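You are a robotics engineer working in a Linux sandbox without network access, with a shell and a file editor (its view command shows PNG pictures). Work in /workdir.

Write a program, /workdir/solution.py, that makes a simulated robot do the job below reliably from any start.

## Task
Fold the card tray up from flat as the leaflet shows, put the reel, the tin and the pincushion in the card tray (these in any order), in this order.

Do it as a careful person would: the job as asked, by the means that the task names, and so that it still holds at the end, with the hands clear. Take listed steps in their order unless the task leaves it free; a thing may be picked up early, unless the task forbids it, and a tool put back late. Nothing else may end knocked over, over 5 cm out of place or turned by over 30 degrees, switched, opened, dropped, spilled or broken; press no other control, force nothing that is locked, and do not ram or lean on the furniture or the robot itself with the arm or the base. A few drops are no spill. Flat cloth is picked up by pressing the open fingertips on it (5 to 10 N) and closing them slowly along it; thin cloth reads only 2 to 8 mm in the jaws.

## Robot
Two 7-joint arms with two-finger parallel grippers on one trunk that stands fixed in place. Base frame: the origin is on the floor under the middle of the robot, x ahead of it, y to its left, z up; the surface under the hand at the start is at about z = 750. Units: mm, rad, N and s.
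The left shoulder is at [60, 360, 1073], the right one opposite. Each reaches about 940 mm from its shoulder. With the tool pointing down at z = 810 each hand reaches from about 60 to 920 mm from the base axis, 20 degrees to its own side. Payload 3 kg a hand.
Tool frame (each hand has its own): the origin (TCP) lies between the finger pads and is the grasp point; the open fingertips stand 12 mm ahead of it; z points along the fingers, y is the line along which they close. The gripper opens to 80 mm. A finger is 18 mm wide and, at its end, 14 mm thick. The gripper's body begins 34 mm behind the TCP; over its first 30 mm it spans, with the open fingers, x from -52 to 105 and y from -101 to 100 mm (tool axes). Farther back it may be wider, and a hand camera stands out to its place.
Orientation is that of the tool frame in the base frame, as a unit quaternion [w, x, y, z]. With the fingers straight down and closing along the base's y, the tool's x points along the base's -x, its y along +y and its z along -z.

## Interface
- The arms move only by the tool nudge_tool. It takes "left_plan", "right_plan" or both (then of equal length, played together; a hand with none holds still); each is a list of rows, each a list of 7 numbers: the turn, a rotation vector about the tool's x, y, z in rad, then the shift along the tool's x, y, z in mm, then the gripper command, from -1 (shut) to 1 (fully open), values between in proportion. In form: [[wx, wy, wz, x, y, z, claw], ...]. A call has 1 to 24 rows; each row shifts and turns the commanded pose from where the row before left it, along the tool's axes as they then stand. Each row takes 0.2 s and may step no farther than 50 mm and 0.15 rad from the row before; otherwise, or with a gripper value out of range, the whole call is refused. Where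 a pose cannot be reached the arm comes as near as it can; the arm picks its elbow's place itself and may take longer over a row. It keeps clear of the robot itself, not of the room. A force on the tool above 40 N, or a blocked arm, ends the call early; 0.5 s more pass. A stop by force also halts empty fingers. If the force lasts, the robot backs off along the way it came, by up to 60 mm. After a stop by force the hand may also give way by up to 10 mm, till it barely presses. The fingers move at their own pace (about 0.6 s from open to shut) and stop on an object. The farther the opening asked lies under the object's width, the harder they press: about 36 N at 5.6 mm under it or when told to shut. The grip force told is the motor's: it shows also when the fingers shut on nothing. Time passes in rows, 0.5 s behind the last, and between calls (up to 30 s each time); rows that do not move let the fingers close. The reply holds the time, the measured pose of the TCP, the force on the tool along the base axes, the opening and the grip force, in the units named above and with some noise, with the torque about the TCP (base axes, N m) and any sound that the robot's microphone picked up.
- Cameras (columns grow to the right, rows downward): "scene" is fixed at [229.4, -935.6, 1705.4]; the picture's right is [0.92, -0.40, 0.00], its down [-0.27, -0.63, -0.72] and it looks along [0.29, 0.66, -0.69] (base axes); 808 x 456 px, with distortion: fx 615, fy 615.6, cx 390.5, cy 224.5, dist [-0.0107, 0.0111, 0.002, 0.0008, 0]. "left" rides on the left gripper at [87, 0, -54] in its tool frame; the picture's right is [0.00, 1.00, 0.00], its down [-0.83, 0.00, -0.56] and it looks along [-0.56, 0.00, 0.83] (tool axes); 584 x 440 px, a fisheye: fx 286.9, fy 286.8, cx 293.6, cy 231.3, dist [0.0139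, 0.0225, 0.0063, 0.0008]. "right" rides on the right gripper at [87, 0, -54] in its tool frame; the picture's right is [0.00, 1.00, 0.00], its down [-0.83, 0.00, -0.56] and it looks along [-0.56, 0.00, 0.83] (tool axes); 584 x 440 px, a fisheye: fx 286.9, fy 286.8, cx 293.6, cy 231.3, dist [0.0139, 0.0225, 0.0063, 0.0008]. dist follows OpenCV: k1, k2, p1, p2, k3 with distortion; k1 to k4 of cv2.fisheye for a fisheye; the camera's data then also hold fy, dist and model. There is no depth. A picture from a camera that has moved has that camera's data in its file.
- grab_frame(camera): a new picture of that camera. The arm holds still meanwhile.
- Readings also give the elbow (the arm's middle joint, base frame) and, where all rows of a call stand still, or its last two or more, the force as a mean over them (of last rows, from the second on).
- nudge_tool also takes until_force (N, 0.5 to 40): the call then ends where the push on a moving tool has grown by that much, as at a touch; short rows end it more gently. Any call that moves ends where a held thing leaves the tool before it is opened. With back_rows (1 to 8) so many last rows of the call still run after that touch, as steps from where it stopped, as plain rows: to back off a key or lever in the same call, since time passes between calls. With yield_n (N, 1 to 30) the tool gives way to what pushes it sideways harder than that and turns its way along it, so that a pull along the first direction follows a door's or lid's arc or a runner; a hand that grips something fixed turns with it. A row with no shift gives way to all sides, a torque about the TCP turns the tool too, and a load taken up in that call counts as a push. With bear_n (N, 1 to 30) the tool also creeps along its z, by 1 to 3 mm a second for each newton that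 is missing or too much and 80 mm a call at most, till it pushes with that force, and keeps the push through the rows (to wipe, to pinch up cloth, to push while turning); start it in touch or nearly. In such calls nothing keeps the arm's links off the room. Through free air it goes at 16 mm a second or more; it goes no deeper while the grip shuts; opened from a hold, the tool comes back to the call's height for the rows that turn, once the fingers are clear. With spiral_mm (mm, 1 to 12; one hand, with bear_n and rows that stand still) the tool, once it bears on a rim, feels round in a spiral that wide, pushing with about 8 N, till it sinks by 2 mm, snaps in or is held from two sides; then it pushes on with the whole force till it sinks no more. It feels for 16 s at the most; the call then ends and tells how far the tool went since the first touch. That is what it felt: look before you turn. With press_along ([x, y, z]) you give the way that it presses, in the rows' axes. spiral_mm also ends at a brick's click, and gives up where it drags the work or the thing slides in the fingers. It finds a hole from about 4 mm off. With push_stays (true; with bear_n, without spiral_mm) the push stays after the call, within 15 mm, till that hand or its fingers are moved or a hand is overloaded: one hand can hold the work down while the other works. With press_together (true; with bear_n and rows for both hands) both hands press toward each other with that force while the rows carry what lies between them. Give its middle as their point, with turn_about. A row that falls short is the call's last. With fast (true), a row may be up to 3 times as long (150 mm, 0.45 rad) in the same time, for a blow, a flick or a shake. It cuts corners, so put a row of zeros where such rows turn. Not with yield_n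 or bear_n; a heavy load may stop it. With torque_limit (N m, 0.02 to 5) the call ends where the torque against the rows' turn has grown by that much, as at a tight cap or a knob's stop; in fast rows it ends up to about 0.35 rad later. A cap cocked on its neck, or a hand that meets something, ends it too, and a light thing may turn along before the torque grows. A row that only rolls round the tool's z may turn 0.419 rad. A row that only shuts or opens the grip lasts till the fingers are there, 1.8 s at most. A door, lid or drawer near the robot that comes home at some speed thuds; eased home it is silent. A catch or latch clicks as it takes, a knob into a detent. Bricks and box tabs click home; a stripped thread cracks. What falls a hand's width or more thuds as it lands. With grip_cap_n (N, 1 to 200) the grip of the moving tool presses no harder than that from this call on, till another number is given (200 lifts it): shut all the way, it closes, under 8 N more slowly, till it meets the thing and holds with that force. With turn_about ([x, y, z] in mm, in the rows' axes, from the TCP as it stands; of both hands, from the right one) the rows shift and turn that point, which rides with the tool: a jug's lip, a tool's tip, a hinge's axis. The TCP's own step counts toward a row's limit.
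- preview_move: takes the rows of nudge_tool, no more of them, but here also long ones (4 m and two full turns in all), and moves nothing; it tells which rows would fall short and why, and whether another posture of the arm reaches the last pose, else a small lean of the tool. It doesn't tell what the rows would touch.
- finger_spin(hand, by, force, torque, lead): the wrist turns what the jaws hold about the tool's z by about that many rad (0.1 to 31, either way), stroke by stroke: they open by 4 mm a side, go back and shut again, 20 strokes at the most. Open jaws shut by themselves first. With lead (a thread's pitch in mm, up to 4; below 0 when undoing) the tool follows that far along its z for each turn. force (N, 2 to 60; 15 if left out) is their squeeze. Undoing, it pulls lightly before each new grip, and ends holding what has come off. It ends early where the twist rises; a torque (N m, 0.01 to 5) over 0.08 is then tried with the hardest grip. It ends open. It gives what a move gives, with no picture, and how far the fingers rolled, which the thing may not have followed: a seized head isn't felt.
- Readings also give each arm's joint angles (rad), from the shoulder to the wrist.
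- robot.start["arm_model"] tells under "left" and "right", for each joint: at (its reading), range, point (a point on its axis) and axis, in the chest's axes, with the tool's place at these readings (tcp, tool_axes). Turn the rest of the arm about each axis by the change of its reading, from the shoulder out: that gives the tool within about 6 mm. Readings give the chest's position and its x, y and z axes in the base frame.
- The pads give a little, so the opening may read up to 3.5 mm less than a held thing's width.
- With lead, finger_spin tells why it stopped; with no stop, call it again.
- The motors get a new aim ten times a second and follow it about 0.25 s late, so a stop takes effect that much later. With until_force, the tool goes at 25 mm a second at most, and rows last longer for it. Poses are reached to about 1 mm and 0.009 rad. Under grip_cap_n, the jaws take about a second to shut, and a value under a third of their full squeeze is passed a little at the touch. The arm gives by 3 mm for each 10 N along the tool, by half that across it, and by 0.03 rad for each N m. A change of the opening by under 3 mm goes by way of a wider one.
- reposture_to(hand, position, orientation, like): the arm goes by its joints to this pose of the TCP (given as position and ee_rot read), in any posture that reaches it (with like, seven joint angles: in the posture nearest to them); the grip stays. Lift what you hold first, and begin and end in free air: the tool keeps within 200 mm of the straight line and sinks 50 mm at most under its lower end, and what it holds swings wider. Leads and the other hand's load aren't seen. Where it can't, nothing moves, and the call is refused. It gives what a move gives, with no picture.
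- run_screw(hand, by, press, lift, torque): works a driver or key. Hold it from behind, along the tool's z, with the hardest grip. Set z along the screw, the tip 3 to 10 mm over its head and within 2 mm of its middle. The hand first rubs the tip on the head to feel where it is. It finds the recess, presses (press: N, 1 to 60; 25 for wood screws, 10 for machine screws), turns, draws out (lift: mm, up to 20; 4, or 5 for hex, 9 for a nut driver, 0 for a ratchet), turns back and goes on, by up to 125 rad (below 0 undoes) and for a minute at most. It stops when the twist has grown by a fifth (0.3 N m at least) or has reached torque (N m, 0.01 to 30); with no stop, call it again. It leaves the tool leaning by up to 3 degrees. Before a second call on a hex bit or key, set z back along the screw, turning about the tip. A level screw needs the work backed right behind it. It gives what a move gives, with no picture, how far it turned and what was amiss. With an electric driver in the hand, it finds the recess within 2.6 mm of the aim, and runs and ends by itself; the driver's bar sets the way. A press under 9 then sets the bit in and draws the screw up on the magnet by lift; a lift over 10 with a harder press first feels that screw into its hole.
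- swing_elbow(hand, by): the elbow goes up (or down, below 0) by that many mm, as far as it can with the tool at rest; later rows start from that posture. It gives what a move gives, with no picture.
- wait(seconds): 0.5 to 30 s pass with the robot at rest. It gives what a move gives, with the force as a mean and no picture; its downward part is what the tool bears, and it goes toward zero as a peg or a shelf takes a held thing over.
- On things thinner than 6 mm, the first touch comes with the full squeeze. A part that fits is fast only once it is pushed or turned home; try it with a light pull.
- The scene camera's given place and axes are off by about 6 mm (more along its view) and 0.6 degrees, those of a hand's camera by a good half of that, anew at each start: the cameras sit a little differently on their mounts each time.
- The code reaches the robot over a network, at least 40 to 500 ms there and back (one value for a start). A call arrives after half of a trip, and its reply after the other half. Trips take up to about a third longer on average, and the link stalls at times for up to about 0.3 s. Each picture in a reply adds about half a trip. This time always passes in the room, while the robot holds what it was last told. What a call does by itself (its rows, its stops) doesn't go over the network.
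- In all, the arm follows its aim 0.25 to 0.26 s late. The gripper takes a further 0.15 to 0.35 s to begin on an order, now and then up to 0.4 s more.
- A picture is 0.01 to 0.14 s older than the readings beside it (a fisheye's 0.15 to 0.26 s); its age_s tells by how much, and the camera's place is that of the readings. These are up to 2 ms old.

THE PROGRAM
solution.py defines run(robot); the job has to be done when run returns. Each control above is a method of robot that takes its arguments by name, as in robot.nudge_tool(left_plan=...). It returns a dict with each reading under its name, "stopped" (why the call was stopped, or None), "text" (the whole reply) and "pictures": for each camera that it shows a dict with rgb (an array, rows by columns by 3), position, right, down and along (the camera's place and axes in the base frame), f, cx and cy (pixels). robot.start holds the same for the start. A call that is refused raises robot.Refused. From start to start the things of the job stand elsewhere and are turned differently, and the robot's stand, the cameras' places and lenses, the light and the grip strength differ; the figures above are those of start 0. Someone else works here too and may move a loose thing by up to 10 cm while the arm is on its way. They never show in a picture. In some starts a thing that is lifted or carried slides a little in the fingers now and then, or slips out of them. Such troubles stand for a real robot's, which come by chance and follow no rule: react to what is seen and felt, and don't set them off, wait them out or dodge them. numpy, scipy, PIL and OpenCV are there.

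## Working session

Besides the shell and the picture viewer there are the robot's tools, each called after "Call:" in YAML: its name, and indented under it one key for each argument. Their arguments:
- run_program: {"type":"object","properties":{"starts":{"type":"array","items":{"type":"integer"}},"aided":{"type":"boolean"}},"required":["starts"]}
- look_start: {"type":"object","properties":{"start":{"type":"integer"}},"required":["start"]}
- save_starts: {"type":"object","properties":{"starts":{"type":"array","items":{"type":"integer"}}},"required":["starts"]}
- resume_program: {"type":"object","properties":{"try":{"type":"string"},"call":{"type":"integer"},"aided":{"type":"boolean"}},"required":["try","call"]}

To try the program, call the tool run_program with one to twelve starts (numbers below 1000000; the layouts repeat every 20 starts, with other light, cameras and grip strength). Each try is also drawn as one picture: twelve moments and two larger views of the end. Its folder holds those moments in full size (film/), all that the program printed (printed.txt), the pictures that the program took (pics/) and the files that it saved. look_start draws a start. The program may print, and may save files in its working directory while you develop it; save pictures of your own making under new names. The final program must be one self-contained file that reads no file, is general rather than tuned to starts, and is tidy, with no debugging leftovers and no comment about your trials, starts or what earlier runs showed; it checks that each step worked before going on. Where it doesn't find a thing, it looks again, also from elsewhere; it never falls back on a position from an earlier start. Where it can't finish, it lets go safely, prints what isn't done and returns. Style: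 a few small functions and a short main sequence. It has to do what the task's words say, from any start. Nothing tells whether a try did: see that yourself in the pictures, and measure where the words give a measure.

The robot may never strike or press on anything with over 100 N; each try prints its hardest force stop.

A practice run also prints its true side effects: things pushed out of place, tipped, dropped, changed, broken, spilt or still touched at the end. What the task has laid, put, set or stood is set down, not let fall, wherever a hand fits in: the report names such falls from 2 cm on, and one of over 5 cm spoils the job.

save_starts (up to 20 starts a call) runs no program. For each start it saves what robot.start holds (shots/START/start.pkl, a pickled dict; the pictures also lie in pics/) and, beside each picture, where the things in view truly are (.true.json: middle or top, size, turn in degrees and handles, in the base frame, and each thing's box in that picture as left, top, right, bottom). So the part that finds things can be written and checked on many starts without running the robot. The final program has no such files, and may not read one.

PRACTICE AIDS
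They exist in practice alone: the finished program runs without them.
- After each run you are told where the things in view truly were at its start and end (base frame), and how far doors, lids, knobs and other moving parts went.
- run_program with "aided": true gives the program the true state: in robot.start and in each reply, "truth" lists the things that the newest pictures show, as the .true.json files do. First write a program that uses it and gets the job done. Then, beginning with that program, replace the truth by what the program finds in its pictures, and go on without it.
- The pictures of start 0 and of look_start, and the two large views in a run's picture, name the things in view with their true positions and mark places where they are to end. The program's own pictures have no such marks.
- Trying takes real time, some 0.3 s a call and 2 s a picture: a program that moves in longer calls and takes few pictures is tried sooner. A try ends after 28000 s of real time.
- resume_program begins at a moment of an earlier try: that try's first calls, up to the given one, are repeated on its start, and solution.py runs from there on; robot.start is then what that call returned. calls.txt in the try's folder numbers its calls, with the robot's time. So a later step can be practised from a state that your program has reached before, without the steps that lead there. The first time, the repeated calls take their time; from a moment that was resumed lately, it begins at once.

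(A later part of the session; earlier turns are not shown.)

```bash
cd /workdir; wc -l src/*.py; cat dev/b.sh; cat src/a_base.py
```

```text
  302 src/a_base.py
  279 src/b_see.py
  266 src/c_fold.py
  253 src/d_things.py
   67 src/z_dbg.py
 1167 total
#!/bin/bash
# b.sh [dbg [extra]] : build solution.py
cd /workdir/src; cat a_base.py b_see.py c_fold.py d_things.py > ../solution.py
if [ "$1" = dbg ]; then cat z_dbg.py >> ../solution.py; [ -n "$2" ] && echo -e "$2" >> ../solution.py; fi
python3 -c "compile(open('/workdir/solution.py').read(),'s','exec')"
"""Fold the card tray from its flat blank, then put the reel, the tin and the pincushion in it.

Lengths are mm and angles degrees. Places on the tray are given as (u, v, z): u runs along it
to the robot's left, v across it towards the robot, and z up from the table.
"""
import contextlib
import itertools
import re

import cv2
import numpy as np
from scipy import ndimage
from scipy.optimize import minimize
from scipy.spatial.transform import Rotation

HANDS = ("left", "right")
SIDE = {"left": 1, "right": -1}
OTHER = {"left": "right", "right": "left"}
UP = np.array([0.0, 0.0, 1.0])
STAY = [(None, None, None)]  # a way point is (position, axes, opening); None keeps what is

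TABLE = 750.0
TIP = 12.3         # from the TCP to the fingertips
FINGER = 13.5      # thickness of a fingertip
NEAREST = 320      # from its shoulder that a hand can be, upright and at any height
VIEW = 200         # height of the TCP for a close look

CARD = 2.8         # thickness of the card
END = 108.0        # u of the end walls' hinges
EAR = 105.0        # u of the ears' hinges
EDGE = 66.5        # v of the long walls' hinges
WALL = 58.5        # height of a wall

# name: radius, height, height of the TCP in the grasp, u of its place in the tray
THINGS = {"reel": (17, 48, 34, 0), "tin": (25, 28, 26, -58), "pincushion": (24, 34, 23, 58)}


class Trouble(Exception):
    """A step has not gone as it should."""


def expect(condition, otherwise):
    if not condition:
        raise Trouble(otherwise)


# ---------------------------------------------------------------- geometry

def sin(angle):
    return np.sin(np.radians(angle))


def cos(angle):
    return np.cos(np.radians(angle))


def turn(axis, angle):
    return Rotation.from_rotvec(np.radians(angle) * axis).as_matrix()


def bearing(vector):
    return np.degrees(np.arctan2(vector[1], vector[0]))


def apart(a, b):
    return np.hypot(a[0] - b[0], a[1] - b[1])


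def facing(heading, lean=0):
    """Tool axes with the fingers down and the camera towards heading; the top leans that way."""
    out = np.array([cos(heading), sin(heading), 0.0])
    return turn(np.cross(UP, out), lean) @ np.column_stack([out, np.cross(out, UP), -UP])


def heading_of(hand, direction):
    """The bearing of a direction, within the full turn that the hand's wrist can make."""
    least = -45 * SIDE[hand]
    return (bearing(direction) - least) % 360 + least


def shoulder(hand):
    return np.array([60.0, 360.0 * SIDE[hand], TABLE])


def within_reach(hand, point, farthest=800):
    """The point, moved towards or away from the hand's shoulder till the upright hand can be over it."""
    away = (point - shoulder(hand)) * (1, 1, 0)
    return point + away * (np.clip(np.linalg.norm(away), NEAREST, farthest) / np.linalg.norm(away) - 1)


class Frame:
    """A place and a turn on the table, as those of the tray."""

    def __init__(self, centre, yaw=0.0):
        self.centre, self.yaw = np.array([centre[0], centre[1], TABLE]), yaw % 180
        self.axes = turn(UP, self.yaw)
        self.u, self.v = self.axes[:, 0], self.axes[:, 1]
        # Each hand works on the end at its own side and on the long wall that faces its side.
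        self.near, self.far = ("right", "left") if self.yaw > 90 else ("left", "right")
        self.wall = {self.near: 1, self.far: -1}

    def at(self, u, v, z):
        return self.centre + np.stack(np.broadcast_arrays(u, v, z), -1) @ self.axes.T

    def local(self, point):
        return (point - self.centre) @ self.axes

    def outside(self, point):
        """How far the point lies outside the tray's walls; below 0, inside them."""
        return max(abs(self.local(point))[:2] - (END - 4, EDGE))

    def along(self, hand, lean=0):
        """Tool axes with jaws that close along the tray."""
        return facing(self.yaw + 90 * self.wall[hand], lean)

    def across(self, hand, lean=0):
        """Tool axes with jaws that close across the tray."""
        return facing(self.yaw + 90 - 90 * SIDE[hand], lean)

    def route(self, goal):
        """Frames in small steps from this one to the goal."""
        count = int(max(apart(goal.centre, self.centre) / 20, abs(goal.yaw - self.yaw) / 5)) + 2
        return [Frame(self.centre + k * (goal.centre - self.centre), self.yaw + k * (goal.yaw - self.yaw))
                for k in np.linspace(0, 1, count)]


# ---------------------------------------------------------------- arms

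class Arms:
    """Moves the hands to poses in the base frame, keeping track of what they were told."""

    def __init__(self, robot):
        self.robot, self.reply = robot, robot.start
        self.aim = {h: (self.position(h), self.axes(h), min(self.width(h), 80.0)) for h in HANDS}
        self.unsure = set()   # hands whose aim is only an estimate, after a push
        self.holder = None    # the hand that keeps the tray down, and its force
        self.heard = ""

    def position(self, hand):
        return np.array(self.reply[hand + "_position"], float)

    def axes(self, hand):
        return Rotation.from_quat(np.roll(self.reply[hand + "_ee_rot"], -1)).as_matrix()

    def width(self, hand):
        return self.reply[hand + "_grip_width"]

    def force(self, hand):
        return np.array(self.reply[hand + "_contact_force"], float)

    def shifted(self, hand, shift, opening=None):
        return self.aim[hand][0] + shift, None, opening

    def settle(self, hand):
        self.aim[hand] = (self.position(hand), self.axes(hand), self.aim[hand][2])

    def split(self, paths, step):
        """One pose a row for each hand; the hands pass their way points together."""
        poses = {h: [self.aim[h]] for h in paths}
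        for points in itertools.zip_longest(*paths.values(), fillvalue=STAY[0]):
            legs = {}
            for hand, point in zip(paths, points):
                start = poses[hand][-1]
                goal = [old if new is None else new for old, new in zip(start, point)]
                legs[hand] = (start, goal[0] - start[0],
                              Rotation.from_matrix(start[1].T @ goal[1]).as_rotvec(), goal[2] - start[2])
            rows = int(max(max(np.linalg.norm(shift) / step, np.linalg.norm(spin) / 0.14)
                           for _, shift, spin, _ in legs.values()) - 1e-6) + 1
            for hand, (start, shift, spin, widen) in legs.items():
                notches = max(1, min(rows, int(abs(widen) / 3.2)))  # the jaws take no steps under 3 mm
                poses[hand] += [(start[0] + k * shift, start[1] @ Rotation.from_rotvec(k * spin).as_matrix(),
                                 start[2] + widen * round(k * notches) / notches)
                                for k in np.arange(1, rows + 1) / rows]
        return {h: p[1:] for h, p in poses.items()}

    def row(self, hand, pose):
        position, axes, _ = self.aim[hand]
        self.aim[hand] = pose
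        spin = Rotation.from_matrix(axes.T @ pose[1]).as_rotvec()
        return [float(x) for x in (*spin, *(axes.T @ (pose[0] - position)), np.clip(pose[2] / 40 - 1, -1, 1))]

    def track(self, hand, options):
        """Bring the hand's aim up to date after a call."""
        position, axes, opening = self.aim[hand]
        if "bear_n" in options:
            way = axes @ np.array(options.get("press_along", UP))
            if options.get("press_together"):
                way = self.position(OTHER[hand]) - self.position(hand)
            way = way / np.linalg.norm(way)
            give = 0.15 * (1 + abs(way @ axes[:, 2])) * self.force(hand)
            self.aim[hand] = (position + way * (way @ (self.position(hand) - give - position)), axes, opening)
            self.unsure.add(hand)
        elif np.linalg.norm(self.force(hand)) < 2.2:
            if hand in self.unsure:
                self.settle(hand)
                self.unsure.discard(hand)
            elif np.linalg.norm(self.position(hand) - position) > 2.8:
                self.aim[hand] = (self.position(hand), axes, opening)

    def send(self, poses, options):
        """Play up to 24 rows. Returns why they were stopped, or None."""
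        for hand in HANDS:
            if hand not in poses and np.linalg.norm(self.force(hand)) > 2.2:
                self.settle(hand)
                self.unsure.add(hand)
        plans = {h + "_plan": [self.row(h, pose) for pose in rows] for h, rows in poses.items()}
        try:
            self.reply = self.robot.nudge_tool(**plans, **options)
        except self.robot.Refused as why:
            for hand in poses:
                self.settle(hand)
            raise Trouble(f"a move was refused: {why}")
        self.heard += " ".join(re.findall(r"heard:.*", self.reply["text"]))
        short = [float(mm) for mm in re.findall(r"short by ([\d.]+) mm", self.reply["text"])]
        for hand in poses:
            if self.reply["stopped"] or short:
                self.settle(hand)
                self.unsure.add(hand)
            else:
                self.track(hand, options)
        expect(max(short, default=0) < 5, "a pose is out of reach")
        return self.reply["stopped"]

    def move(self, paths, step=35, resume=0, **options):
        """Take the hands through their way points; after a stop, go on up to `resume` times.

        Returns True where a touch (until_force) ended the move.
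        """
        poses = self.split(paths, step)
        for first in range(0, len(next(iter(poses.values()))), 24):
            why = self.send({h: p[first:first + 24] for h, p in poses.items()}, options)
            if why and "until_force" in options and re.search("as much as was asked|passed its limit", why):
                return True
            if why:
                expect(resume > 0, why)
                if self.holder and "force" in why:
                    self.keep_down(*self.holder)
                done = first + int((re.findall(r"row (\d+)", why) or [1])[0]) - 1
                return self.move({h: p[done:] for h, p in poses.items()}, step, resume - 1, **options)
        return False

    def go(self, hand, *points, **options):
        return self.move({hand: list(points)}, **options)

    def both(self, path, **options):
        return self.move({h: path(h) for h in HANDS}, **options)

    def lower(self, paths):
        """Go down where nothing should be in the way."""
        expect(not self.move(paths, step=5, until_force=8), "something is in the way of the fingers")

    def keep_down(self, hand, force):
        self.holder = None
        self.go(hand, *STAY * 4, resume=1, bear_n=force, push_stays=True)
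        self.holder = (hand, force)

    def rise(self, hands=HANDS, height=140):
        def path(hand):
            position = self.aim[hand][0]
            clear, top = [position + UP * max(0, TABLE + z - position[2]) for z in (80, height)]
            return [(clear, None, None), (within_reach(hand, top, 1000), None, None)]

        self.move({h: path(h) for h in hands}, resume=2)

    def travel(self, goals):
        """Rise, then go through the air to a pose for each hand, turning the way that the wrists allow."""
        def halfway(hand, position, axes, _):
            headings = [heading_of(hand, a[:, 0]) for a in (self.aim[hand][1], axes)]
            return within_reach(hand, (self.aim[hand][0] + position) / 2), facing(np.mean(headings)), None

        if min(self.aim[h][0][2] for h in goals) < TABLE + 125:
            self.rise(goals)
        self.move({h: [halfway(h, *goal), goal] for h, goal in goals.items()}, step=45)
        for hand in goals:
            self.raise_elbow(hand)

    def raise_elbow(self, hand):
        """Bring a twisted arm back into one upright plane, where it leaves room for the other."""
        joints, (position, axes, _) = self.reply[hand + "_joint angles"], self.aim[hand]
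        if max(abs(joints[2]), abs(joints[4])) > 0.25:
            swing = -SIDE[hand] * np.radians(bearing(position - shoulder(hand)))
            roll = swing + SIDE[hand] * np.radians(heading_of(hand, axes[:, 0]) - 180)
            tilt = (apart(position, shoulder(hand)) - 450) / 400
            like = [float(x) for x in (swing, tilt, 0, joints[3], 0, joints[5], roll)]
            orientation = np.roll(Rotation.from_matrix(axes).as_quat(), 1).tolist()
            with contextlib.suppress(self.robot.Refused):
                self.reply = self.robot.reposture_to(hand=hand, position=position.tolist(), orientation=orientation,
                                                     like=like)

    def let_go(self):
        """Open the hands, draw them back from what they push on and take them up; the holder goes last."""
        groups = [[OTHER[self.holder[0]]], [self.holder[0]]] if self.holder else [HANDS]
        self.holder = None
        for hands in groups:
            wider = {h: min(80, self.width(h) + 20) if self.width(h) > 1.5 else None for h in hands}
            self.move({h: [self.shifted(h, 0.25 * self.force(h)), (None, None, wider[h])] for h in hands},
                      resume=2, grip_cap_n=200)
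            for _ in range(10):
                pushes = {h: self.force(h) * (1, 1, 0) for h in hands if apart(self.force(h), (0, 0)) > 2.5}
                if pushes:
                    self.move({h: [self.shifted(h, 10 * f / np.linalg.norm(f))] for h, f in pushes.items()}, resume=1)
            self.rise(hands)
```

```bash
cd /workdir; cat src/c_fold.py
```

```text
# ---------------------------------------------------------------- folding

def touch_table(arms, hand):
    """Feel for the table with the fingertips and stay just clear of it."""
    depth = arms.aim[hand][0][2] - (TABLE + TIP - 2.5)
    if arms.go(hand, arms.shifted(hand, -UP * depth), step=1, until_force=2):
        expect(arms.position(hand)[2] < TABLE + TIP + 2.2, "the fingers have come down on the card")
    else:  # the fingers are beyond the table's edge
        arms.go(hand, arms.shifted(hand, UP * (TABLE + TIP + 0.3 - arms.position(hand)[2])))


def span(arms, way):
    return abs((arms.position("left") - arms.position("right")) @ way)


def clamp(arms, pusher, way, force, width):
    """Push the card against the other hand, then raise the force between the two by stages."""
    for stage in np.linspace(0, force, int(np.ceil(force / 9)) + 1)[1:]:
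        for _ in range(3):
            if stage < 10:
                along = [float(x) for x in way @ arms.aim[pusher][1]]
                arms.go(pusher, *STAY * 5, resume=2, bear_n=float(stage), press_along=along)
            else:
                arms.both(lambda h: STAY * 5, resume=2, bear_n=float(stage), press_together=True)
            if -arms.force(pusher) @ way > 0.6 * stage:
                break
        expect(abs(span(arms, way) - width) < 8, "the card is not between the hands")


def slide_blank(scene, spot):
    """Take the blank between the two hands by the ends of its near ears and slide it to the spot."""
    arms, tray = scene.arms, clear_space(scene, spot)

    def beside_ear(frame, hand, u, z):
        return frame.at(SIDE[hand] * u, 90, z), frame.across(hand, -2), 0

    arms.travel({h: beside_ear(tray, h, 190, 140) for h in HANDS})
    arms.both(lambda h: [beside_ear(tray, h, 183, 65)])
    arms.lower({h: [beside_ear(tray, h, 183, 18)] for h in HANDS})
    for hand in HANDS:
        touch_table(arms, hand)
    clamp(arms, tray.near, -SIDE[tray.near] * tray.u, 8, 350)
    arms.both(lambda h: STAY * 2 + [arms.shifted(h, 6 * UP)] + STAY * 2, step=1.5, bear_n=9, press_together=True)
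    arms.both(lambda h: STAY * 5, bear_n=15, press_together=True)
    tray = Frame(tray.at(np.mean([tray.local(arms.position(h))[0] for h in HANDS]), 0, 0), tray.yaw)
    grips = {h: tray.local(arms.aim[h][0]) for h in HANDS}
    scene.tray = spot
    arms.both(lambda h: [(f.at(*grips[h]), f.across(h, -2), None) for f in tray.route(spot)] + STAY * 2,
              step=12, bear_n=15, press_together=True)
    arms.both(lambda h: [beside_ear(spot, h, 188, 20), beside_ear(spot, h, 192, 140)], step=20, resume=1)
    tray = scene.locate_tray()
    expect(apart(tray.centre, spot.centre) < 15 and abs(tray.yaw - spot.yaw) < 5, "the blank has not come along")


def at_wall(tray, hand, v, z, lean, u=0):
    """The pose that has the open fingertips' inner edge at v and z, outside the hand's long wall."""
    axes = tray.along(hand, lean)
    return tray.at(SIDE[hand] * u, tray.wall[hand] * v, z) - axes @ (-9, 0, TIP), axes, 80


def come_to_walls(arms, tray, v):
    arms.travel({h: at_wall(tray, h, 135, 125, 0, 90) for h in HANDS})
    arms.both(lambda h: [at_wall(tray, h, v[h], 70, 0)])


def crease_walls(scene, stages, least):
    """Squeeze the blank between its long edges and lift these, so that the long walls start to fold.

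    Each stage is a force and the height that the edges are lifted to with it.
    """
    def inward(z):
        return WALL - np.sqrt(WALL ** 2 - z ** 2)

    arms, tray = scene.arms, clear_space(scene)
    flat, height = min(map(scene.wall_angle, HANDS)) < 3 or scene.flat, 0
    come_to_walls(arms, tray, dict.fromkeys(HANDS, 132))
    arms.lower({h: [at_wall(tray, h, 131, 5 if flat else 2, -3 if flat else 0)] + STAY for h in HANDS})
    for hand in HANDS if flat else ():
        touch_table(arms, hand)
    clamp(arms, tray.far, tray.v, stages[0][0], 266)
    scene.flat = False
    for force, top in stages:
        arms.both(lambda h: [arms.shifted(h, UP * (z - height) - tray.wall[h] * tray.v * (inward(z) - inward(height)))
                             for z in range(height + 2, top + 1, 2)] + STAY, bear_n=force, press_together=True)
        height = top
    expect(abs(arms.force(tray.near) @ tray.v) > 5, "the long edges have slipped off the fingers")
    arms.both(lambda h: [arms.shifted(h, tray.wall[h] * tray.v * (8 + inward(height)) - UP * 0.55 * height),
                         at_wall(tray, h, 142, 20, 0)], step=8, resume=1)
    scene.locate_tray()
    expect(min(map(scene.wall_angle, HANDS)) >= least, "a long wall has sprung back flat")


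def bend_wall(scene, hand):
    """Push the hand's long wall up and far past upright, so that it stays standing.

    The fingers follow the wall's arc, since its edge does not slide on them. The other hand waits
    low at the other side of the tray and keeps it in place.
    """
    def on_wall(angle, clear=0):
        lean, below = np.interp(angle, (72, 120), (0, 25)), np.interp(angle, (50, 75, 135), (10, 13, 20))
        slope, bite = max(angle, 90 - lean), np.interp(angle - rest, (0, 25), (3.5, 0))
        v = EDGE + WALL * cos(angle) + CARD / 2 * sin(angle) - below * cos(slope)
        z = CARD / 2 * (1 - cos(angle)) + WALL * sin(angle) - below * sin(slope)
        return at_wall(tray, hand, v - bite + clear, max(z, 3), lean)

    arms, tray, other = scene.arms, clear_space(scene), OTHER[hand]
    rest, other_rest = min(scene.wall_angle(hand), 60), scene.wall_angle(other)
    edge_v = EDGE + WALL * cos(other_rest)
    stop = [(110, 24, 10), (82, 23, 20), (74, 22, 20), (66, 21, 20), (66, 15, 20)] if other_rest > 55 else \
           [(133, 4, 0), (edge_v + 6, 4, 0), (edge_v + 2, 4, 0), (edge_v - 2, 4, 0), (edge_v - 2, 4, 0)]
    stop = [at_wall(tray, other, *place) for place in stop]
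    come_to_walls(arms, tray, {hand: 133, other: 110 if other_rest > 55 else 133})
    arms.lower({hand: [on_wall(rest, 15)], other: stop[:1]})
    arms.move({hand: [on_wall(rest, clear) for clear in (8, 4, 0)] + STAY, other: stop[1:4]}, step=10)
    arms.move({hand: [on_wall(a) for a in np.linspace(rest, 75, 8)[1:]] + STAY * 2, other: stop[3:4] * 2 + stop[4:]}, step=5)
    for angles in ((85, 95, 105, 115, 125), (133,), (141,), (148,)):
        arms.move({hand: [on_wall(a) for a in angles] + STAY * 2, other: STAY}, step=5)
    arms.move({hand: [on_wall(a) for a in (125, 105, 85)] + [at_wall(tray, hand, 112, 35, 15)], other: stop[2::-1]},
              step=12, resume=1)
    arms.both(lambda h: [at_wall(tray, h, 135, 125, 0, 60)])
    scene.locate_tray()
    expect(scene.wall_angle(hand) > 65, "the long wall does not stand")


def hold_wall(scene, hand, ready):
    """Pinch the hand's long wall and keep the tray down by it; the other hand comes to `ready`."""
    arms, tray = scene.arms, scene.tray

    def astride(v, z):
        return tray.at(SIDE[hand] * 78, tray.wall[hand] * v, z), tray.across(hand), 60

    arms.travel({hand: astride(73, 130), OTHER[hand]: (within_reach(OTHER[hand], ready[0]), *ready[1:])})
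    arms.go(hand, astride(73, 85))
    arms.lower({hand: [astride(72, 50), astride(67, 32)]})
    arms.go(hand, (None, None, 0))
    expect(1.5 < arms.width(hand) < 4.5, "the long wall is not in the jaws")
    arms.keep_down(hand, 14)


def fold_ears(scene, hand):
    """Sweep the two ears at the hand's end inwards, well past square, with the shut fingers."""
    def finger(u, v, z):
        axes = tray.across(hand, 10)
        return tray.at(SIDE[hand] * u, v, z) - TIP * axes[:, 2], axes, 0

    def on_ear(wall, hinge, angle, z=30):
        clear = FINGER * abs(cos(angle)) + 9 * sin(angle) + 1.5
        return finger(EAR + 42 * cos(angle) + clear * sin(angle),
                      wall * (hinge - 42 * sin(angle) + clear * cos(angle)), z)

    arms, tray = scene.arms, clear_space(scene)
    hold_wall(scene, OTHER[hand], finger(160, 0, 125))
    for wall, hinge, outside in ((-tray.wall[hand], EDGE, 95), (tray.wall[hand], 72, 108)):
        arms.go(hand, finger(147, wall * outside, 80))
        arms.lower({hand: [finger(147, wall * outside, 30)]})
        arms.go(hand, *[on_ear(wall, hinge, a) for a in (*range(0, 150, 15), 145, 155)], *STAY * 2, step=7, resume=1)
        arms.go(hand, *[on_ear(wall, hinge, a) for a in (130, 110, 90, 70, 55)], on_ear(wall, hinge, 55, 80),
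                step=12, resume=1)
    arms.let_go()
    scene.locate_tray()
    expect(scene.ears_folded(hand), "an ear has not stayed folded")


def at_flap(tray, hand, u, z):
    """The pose that has the shut fingertips' inner edge at u and z."""
    return tray.at(SIDE[hand] * (u + FINGER), 0, z + TIP), tray.along(hand), 0


def around_flap(tray, hand, outer, inner):
    """The pose that has the pad of the outer fingertip at one (u, z) and that of the inner at another."""
    (u, z), gap = np.add(outer, inner) / 2, np.subtract(outer, inner)
    axes = turn(np.cross(UP, SIDE[hand] * tray.u), -bearing(gap)) @ tray.along(hand)
    return tray.at(SIDE[hand] * u, 0, z) - TIP * axes[:, 2], axes, np.hypot(*gap)


def on_inner_wall(angle, length):
    """(u, z) on the inner wall, this far from the fold, when it has come this far from upright."""
    return 104 - length * sin(angle) + CARD / 2 * cos(angle), 65 + length * cos(angle) + CARD / 2 * sin(angle)


def start_flap(arms, tray, hand):
    """Press on the flap's edge and swing it up, so that afterwards the fingers can get under it."""
    def outward(angle):
        return SIDE[hand] * tray.u * cos(angle) + UP * sin(angle)

    def press(path, force, angle, **options):
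        along = [float(x) for x in -outward(angle) @ arms.aim[hand][1]]
        arms.go(hand, *path, bear_n=force, press_along=along, **options)
        return arms.force(hand) @ outward(angle)

    arms.go(hand, at_flap(tray, hand, 237, 55))
    arms.lower({hand: [at_flap(tray, hand, 237, 5)] + STAY})
    touch_table(arms, hand)
    if press([arms.shifted(hand, UP * 0.5)] + STAY * 6, 6, 0, resume=2) < 3:
        press(STAY * 4, 6, 0, resume=2)
    expect(abs(abs(tray.local(arms.position(hand))[0]) - FINGER - 229) < 8, "the flap's edge is not felt")
    for start, end in ((0, 20), (20, 38), (38, 55)):
        arc = [arms.shifted(hand, 63 * (outward(a) - outward(start))) for a in np.linspace(start, end, 8)[1:]]
        expect(press(arc + STAY, 9, (start + end) / 2) > 2.5 or start, "the flap has slipped off the fingers")
    arms.go(hand, at_flap(tray, hand, 222, 38), at_flap(tray, hand, 242, 22), step=8)


def raise_flap(arms, tray, hand):
    """Stand the flap up against the ears and get its fold between the fingers."""
    def under_flap(angle):
        length = np.interp(angle, (8, 25), (120, 114))
        return at_flap(tray, hand, END + length * cos(angle), max(3, length * sin(angle) - 14))

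    arms.go(hand, at_flap(tray, hand, 240, 3), at_flap(tray, hand, 227, 3), step=8, resume=1)
    arms.go(hand, *[under_flap(a) for a in range(12, 93, 8)], at_flap(tray, hand, 88, 104),
            at_flap(tray, hand, 73, 99), *STAY * 2, step=8, resume=1)
    arms.go(hand, around_flap(tray, hand, (146, 99), (86, 99)),
            around_flap(tray, hand, (132, 57), on_inner_wall(52, 32)), *STAY * 2, step=6, resume=2)
    arms.go(hand, around_flap(tray, hand, (116, 53), on_inner_wall(70, 36)),
            around_flap(tray, hand, (111, 49), on_inner_wall(82, 35)), *STAY * 2, step=5, resume=2)


def draw_walls_in(arms, tray, hand):
    """Press on the two ears at the hand's end and draw them together, so that both long walls stand upright."""
    def over_ears(z):
        return tray.at(SIDE[hand] * 107, 0, z + TIP), tray.across(hand), 80

    arms.holder = None
    arms.go(hand, (None, None, 40))
    arms.rise([hand], 90)
    arms.go(hand, over_ears(78), over_ears(68), *STAY)
    arms.go(hand, *STAY * 5, resume=1, bear_n=7)
    expect(abs(arms.position(hand)[2] - TABLE - TIP - 61) < 6, "the ears are not felt")
    for opening in (70, 60, 48):
        arms.go(hand, arms.shifted(hand, -1.2 * UP, opening), *STAY * 2, resume=1)
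        arms.keep_down(hand, 10)


def tuck_flap(arms, tray, hand):
    """Pinch the inner wall down into the tray and press on the fold with the palm till the tabs click."""
    def upright(u, z, opening):
        return tray.at(SIDE[hand] * u, 0, z), tray.along(hand), opening

    for z, angle in ((44, 100), (38, 125), (34, 150)):
        arms.go(hand, around_flap(tray, hand, (110, z), on_inner_wall(angle, 33)), *STAY * 2, step=5, resume=3)
    arms.go(hand, upright(104, 45, 0), *STAY * 2, step=3, resume=3)
    expect(arms.width(hand) > 6, "the flap is not between the fingers")
    arms.heard = ""
    for _ in range(5):
        arms.go(hand, *STAY * 4, resume=2, grip_cap_n=200)
        arms.go(hand, *STAY * 4, resume=2, grip_cap_n=9)
        for force in (10, 19, 27, 2):
            arms.go(hand, *STAY * 5, resume=2, bear_n=force)
        if arms.heard.count("click") >= 2:
            return
    raise Trouble("the tabs have not clicked")


def close_end(scene, hand):
    """Roll the flap at the hand's end over the ears and lock it in the floor."""
    arms, tray = scene.arms, clear_space(scene)
    hold_wall(scene, OTHER[hand], at_flap(tray, hand, 237, 125))
    start_flap(arms, tray, hand)
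    raise_flap(arms, tray, hand)
    if not scene.closed:
        draw_walls_in(arms, tray, OTHER[hand])
    tuck_flap(arms, tray, hand)
    scene.closed.append(hand)
    arms.let_go()
```

```bash
cd /workdir; cat src/b_see.py
```

```text
# ---------------------------------------------------------------- pictures

# Weights on brightness, redness and blueness that tell the card from the wood, and light from shade.
CARD_TONE, LIGHT_TONE = np.array([0, 10, 6]), np.array([1.5, 0, 0])


class Picture:
    """A hand camera's picture as brightness, redness and blueness, each against the table's wood."""

    def __init__(self, data, shift=0.0, wood=None):
        self.data, self.position = data, np.array(data["position"]) + shift
        self.axes = np.column_stack([data["right"], data["down"], data["along"]])
        rgb = np.asarray(data["rgb"], np.float32)
        red, green, blue = np.log(cv2.GaussianBlur(rgb, (0, 0), 0.8) + 4).transpose(2, 0, 1)
        self.tone = np.dstack([green, red - green, blue - green])[:int(0.7 * len(rgb))]  # fingers cut off
        yellowish = self.tone[self.tone[..., 2] < -0.15]
        expect(len(yellowish) > 1000, "the table is not in view")
        self.wood = np.median(yellowish, 0)
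        if wood is not None:
            self.wood[1:] = wood[1:]
        self.tone = self.tone - self.wood

    def at(self, points):
        """The tones at a two-dimensional array of points; not a number where they are out of view."""
        x, y, z = np.moveaxis((points - self.position) @ self.axes, -1, 0)
        off = np.hypot(x, y) + 1e-9
        angle = np.arctan2(off, z)
        scale = angle * np.polyval([*self.data["dist"][::-1], 1], angle ** 2) / off
        column = np.where(angle < 1.05, self.data["cx"] + self.data["f"] * x * scale, -9)
        row = self.data["cy"] + self.data["fy"] * y * scale
        return cv2.remap(self.tone, column.astype(np.float32), row.astype(np.float32), cv2.INTER_LINEAR,
                         borderValue=(np.nan,) * 3)


def grid(x_range, y_range, step, height=0.0):
    x, y = np.meshgrid(np.arange(*x_range, step), np.arange(*y_range, step), indexing="ij")
    return np.dstack([x, y, np.full(x.shape, TABLE + height)])


def ramp(value, zero, one):
    return np.nan_to_num(np.clip((value - zero) / (one - zero), 0, 1)).astype(np.float32)


def disc_mean(image, inner, outer):
    span = np.arange(-int(outer), int(outer) + 1)
    radius = np.hypot(*np.meshgrid(span, span))
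    kernel = ((radius >= inner) & (radius <= outer)).astype(np.float32)
    return cv2.filter2D(image, -1, kernel / kernel.sum())


def largest(mask):
    parts, count = ndimage.label(ndimage.binary_opening(mask))
    return parts == (1 + np.argmax(np.bincount(parts.ravel())[1:]) if count else -1)


def hull(mask):
    filled = np.zeros(mask.shape, np.uint8)
    if mask.any():
        cv2.fillConvexPoly(filled, cv2.convexHull(cv2.findNonZero(mask.astype(np.uint8))), 1)
    return filled > 0


def spot_thing(picture, name, points, step):
    """For each point of a level grid, how well the top of the named thing fits there (up to 1)."""
    radius, height = (21, 28) if name == "pincushion" else THINGS[name][:2]
    bright, red, blue = np.moveaxis(picture.at(points + UP * height), -1, 0)
    if name == "reel":
        colour = ramp(blue, 0.15, 0.25) * ramp(bright, -0.1, 0.15) * ramp(abs(red + 0.1), 0.25, 0.15)
    elif name == "tin":
        colour = ramp(red, -0.2, -0.4)
    else:
        colour = ramp(red, 0.25, 0.45) * ramp(blue, 0.05, 0.2)
    around = np.where(np.isnan(red), 0.5, colour).astype(np.float32)
    return disc_mean(colour, 0, radius / step) - 1.5 * disc_mean(around, (radius + 1) / step, (radius + 9) / step)


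class Table:
    """A map of the table's top, with the leaflet that stands on it."""
    STEP = 4.0

    def __init__(self, pictures):
        self.points = grid((200, 1100), (-800, 800), self.STEP)
        views = [p.at(self.points)[..., 2] for p in pictures]
        self.blue = np.fmin.reduce(views)
        self.top = ndimage.binary_fill_holes(largest(self.blue < 0.21))
        behind = self.points[..., 0] - np.percentile(self.points[self.top][:, 0], 1)
        within = (behind > 200) & (behind < 640) & ndimage.binary_erosion(self.top.sum(0) > 50, iterations=8)
        covered = [hull(largest(within & (blue > 0.21))) | np.isnan(blue) for blue in views]
        leaflet = np.all(covered, 0) & ~np.isnan(self.blue) | (behind > 640)
        self.top &= ~leaflet
        self.maps = {"top": self.depth(self.top), "leaflet": -self.depth(leaflet)}

    def depth(self, region):
        return self.STEP * (ndimage.distance_transform_edt(region) - ndimage.distance_transform_edt(~region))

    def room(self, kind, points):
        """How far the points lie inside the "top", or outside the "leaflet"."""
        cells = (np.atleast_2d(points)[:, :2] - self.points[0, 0, :2]) / self.STEP
        return ndimage.map_coordinates(self.maps[kind], cells.T, order=1, mode="nearest")

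    def find_blank(self):
        """Where the flat blank fits best: the card is a little bluer than the wood around it."""
        quarter = np.array([(231, 0), (231, 62), (166, 67), (166, 108), (141, 121), (105, 125), (0, 125)])
        outline = np.vstack([quarter, quarter[::-1] * (-1, 1), -quarter, quarter[::-1] * (1, -1)])
        card = np.where(self.top & (self.blue < 0.21), np.clip(self.blue, -0.03, 0.13), 0).astype(np.float32)
        fits = []
        for yaw in range(0, 180, 2):
            corners = outline @ turn(UP, yaw)[:2, :2].T / self.STEP + 66
            shape = cv2.fillPoly(np.zeros((133, 133), np.uint8), [corners[:, ::-1].round().astype(np.int32)], 1)
            inner = shape - cv2.erode(shape, np.ones((13, 13), np.uint8))
            outer = cv2.dilate(shape, np.ones((13, 13), np.uint8)) - shape
            kernel = (shape / shape.sum() + inner / inner.sum() - 2.0 * outer / outer.sum()).astype(np.float32)
            fit = cv2.filter2D(card, -1, kernel, borderType=cv2.BORDER_CONSTANT)
            fits.append((fit.max(), yaw, fit.argmax()))
        fit, yaw, cell = max(fits)
        expect(fit > 0.06, "the blank is not in view")
        return Frame(self.points.reshape(-1, 3)[cell], yaw)


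def edge(start, end, inward, tone):
    """Marks along an edge: each a point inside, a point outside, and the tone that the inside has more of."""
    points = np.linspace(start, end, 8)
    return np.stack([points + inward, points - inward, np.tile(tone, (8, 1))], 1)


def tray_marks(closed, flat):
    """The edges that show on the tray when the ends of the hands in `closed` are closed."""
    edges = []
    for hand, w in itertools.product(HANDS, (1, -1)):
        s = SIDE[hand]
        u, v = np.array([2.0 * s, 0, 0]), np.array([0, 2.0 * w, 0])
        if hand in closed:
            edges += [edge((s * 107.3, w * 4, 63), (s * 107.3, w * 55, 63), -u, CARD_TONE),
                      edge((s * 100.7, w * 4, 63), (s * 100.7, w * 55, 63), u, LIGHT_TONE),
                      edge((s * 5, w * 70.5, 60), (s * 85, w * 70.5, 60), -v, CARD_TONE)]
        else:
            edges += [edge((s * (102.5 + 2 * k), w * 24, CARD), (s * (102.5 + 2 * k), w * 46, CARD), k * u, LIGHT_TONE)
                      for k in (1, -1)]
            edges += [edge((s * 178, w * 63, CARD), (s * 224, w * 61, CARD), -v, CARD_TONE),
                      edge((s * 229, w * 2, CARD), (s * 229, w * 56, CARD), -u, CARD_TONE)]
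        if flat:
            edges += [edge((s * 5, w * 125, CARD), (s * 100, w * 125, CARD), -v, CARD_TONE)]
    return np.vstack(edges)


def wall_marks(wall, angle):
    """The outline of a long wall whose ears are not folded yet."""
    upward, along = np.array([0, wall * cos(angle), sin(angle)]), np.array([1.0, 0, 0])
    hinge = np.array([0, wall * EDGE, CARD])
    edges = [edge(*(hinge + s * 167.5 * along + r * upward for r in (10, 38)), -2.5 * s * along, CARD_TONE)
             for s in (1, -1)]
    return np.vstack(edges + [edge(*(hinge + WALL * upward + u * along for u in (100, -100)), -2.5 * upward, CARD_TONE)])


def ear_marks(hand, wall, wall_angle, ear_angle):
    """The top edge of an ear: seen from over the tray, the ear is darker than the flap behind it."""
    upward = np.array([0, wall * cos(wall_angle), sin(wall_angle)])
    inward = np.array([0, -wall * sin(wall_angle), cos(wall_angle)])
    onward = np.array([SIDE[hand] * cos(ear_angle), 0, 0]) + sin(ear_angle) * inward
    hinge = np.array([SIDE[hand] * EAR, wall * EDGE, CARD])
    return edge(hinge + 57 * upward + 12 * onward, hinge + 50 * upward + 46 * onward, -9 * upward, -LIGHT_TONE)


def contrast(picture, frame, marks, shifts=np.zeros((1, 3))):
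    """For each shift of the frame, how well the marks lie on edges in the picture (0 to 1)."""
    points = frame.centre + marks[:, :2].reshape(-1, 3) @ frame.axes.T
    tones = picture.at(points + shifts[:, None])
    return ramp(((tones[:, ::2] - tones[:, 1::2]) * marks[:, 2]).sum(-1), 0, 1).mean(1)


def fit_marks(picture, guess, marks, reach):
    """The frame within reach of the guess in which the marks fit best, and how well they do.

    The fit also tells the camera's height, which is put right in the picture.
    """
    shifts = grid((-reach, reach + 1), (-reach, reach + 1), 3.0, -TABLE).reshape(-1, 3)
    yaws = guess.yaw + np.arange(-6 - reach // 8, 7 + reach // 8, 1.5)
    fits = np.array([contrast(picture, Frame(guess.centre, yaw), marks, shifts) for yaw in yaws])
    yaw, shift = np.unravel_index(fits.argmax(), fits.shape)
    start = np.array([*shifts[shift], yaws[yaw]])
    best = minimize(lambda x: -contrast(picture, Frame(guess.centre, x[3]), marks, x[None, :3])[0], start,
                    method="Nelder-Mead",
                    options={"initial_simplex": start + np.vstack([np.diag([2, 2, 3, 1]), -np.ones(4)]), "xatol": 0.05})
    if -best.fun > 0.3:
        picture.position = picture.position - best.x[2] * UP
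    return Frame(guess.centre + best.x[:3], best.x[3]), -best.fun


class Scene:
    """What the robot knows of the table, the tray and the things, and how it finds out."""

    def __init__(self, arms):
        self.arms, self.wood = arms, {}
        self.error = {h: np.zeros(3) for h in HANDS}  # of each camera's place, in tool axes
        self.table = self.tray = self.picture = None
        self.things, self.seen = {}, []     # where each thing was last seen; those seen with the tray
        self.flat, self.closed = True, []   # the hands whose ends of the tray are closed
        self.load = None                    # the thing that is being carried, and the hand that has it

    def grab(self, hand):
        self.arms.go(hand, *STAY)
        data = self.arms.robot.grab_frame(camera=hand)["pictures"][hand]
        self.picture = Picture(data, self.arms.axes(hand) @ self.error[hand], self.wood.get(hand))
        self.wood.setdefault(hand, self.picture.wood)
        return self.picture

    def survey(self, x=450, y=260):
        """Look over the whole table from high up; map it and note the things that show."""
        self.arms.travel({h: (np.array([x, SIDE[h] * y, TABLE + 440]), facing(180), 80) for h in HANDS})
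        pictures = [self.grab(h) for h in HANDS]
        self.table = self.table or Table(pictures)
        points = grid((200, 1100), (-800, 800), 2.0)
        on_table = self.table.room("top", points.reshape(-1, 3)).reshape(points.shape[:2]) > -10
        for name in THINGS:
            fit = np.max([spot_thing(p, name, points, 2.0) for p in pictures], 0) * on_table
            self.things.pop(name, None)
            if fit.max() > 0.55:
                self.things[name] = points.reshape(-1, 3)[fit.argmax()]

    def look(self, hand, point, heading):
        """A close picture, with the hand above the point; the other hand makes way."""
        point, other = within_reach(hand, point, 760), OTHER[hand]
        goals = {hand: (point + UP * VIEW, facing(heading), 80)}
        if SIDE[other] * (self.arms.aim[other][0][1] - point[1]) < 320:
            aside = np.array([np.clip(point[0], 420, 500), point[1] + SIDE[other] * 350, TABLE + 230])
            goals[other] = (aside, facing(180), None)
        self.arms.travel(goals)
        return self.grab(hand)

    def shows(self, name):
        """Does the newest picture show the thing near where it was? If so, its place is noted."""
        points = self.things[name] + grid((-140, 140), (-140, 140), 1.0, -TABLE)
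        fit = spot_thing(self.picture, name, points, 1.0)
        if fit.max() > 0.55:
            self.things[name] = points[fit > fit.max() - 0.02].mean(0)
        return fit.max() > 0.55

    def locate_tray(self, hand=None, twist=0):
        """Find the tray anew, and the things around it; where it has moved, look again from over it."""
        hand, marks = hand or self.tray.near, tray_marks(self.closed, self.flat)
        for aside in (0, 0, 60, -60, 0):
            guess = self.tray
            picture = self.look(hand, guess.centre + aside * guess.v, guess.yaw + 90 - SIDE[hand] * twist)
            tray, fit = fit_marks(picture, guess, marks, 15)
            if fit < 0.3:
                tray, fit = fit_marks(picture, guess, marks, 120)
            if fit > 0.2:
                self.tray = tray
            if fit > 0.3 and apart(tray.centre, guess.centre) < 25:
                self.seen = [name for name in self.things if self.shows(name)]
                return tray
        raise Trouble("the tray is not found")

    def calibrate(self, hand):
        """Two looks at the blank, a quarter turn apart, tell how far the hand's camera is off."""
        seen = [(self.locate_tray(hand, twist).centre[:2], self.arms.axes(hand)[:2, :2]) for twist in (90, 0)]
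        error = np.linalg.solve(seen[0][1] - seen[1][1], seen[1][0] - seen[0][0])
        expect(np.linalg.norm(error) < 15, "the blank has moved between two looks")
        self.error[hand][:2] += error

    def wall_angle(self, hand):
        """How far the hand's long wall has risen; one that stands is seen edge on, or not at all."""
        fit, angle = max((contrast(self.picture, self.tray, wall_marks(self.tray.wall[hand], a))[0], a)
                         for a in range(80))
        return angle if fit > 0.33 else 75

    def ears_folded(self, hand):
        return all(max(contrast(self.picture, self.tray, ear_marks(hand, wall, *angles))[0]
                       for angles in itertools.product(range(65, 90, 5), range(70, 110, 4))) > 0.37
                   for wall in (1, -1))

    def search(self, name):
        """Look for a lost thing from high up, from one place after another."""
        for stand in ((450, 260), (560, 400), (380, 180)):
            self.survey(*stand)
            if name in self.things:
                return
        raise Trouble(f"the {name} is not found")
```

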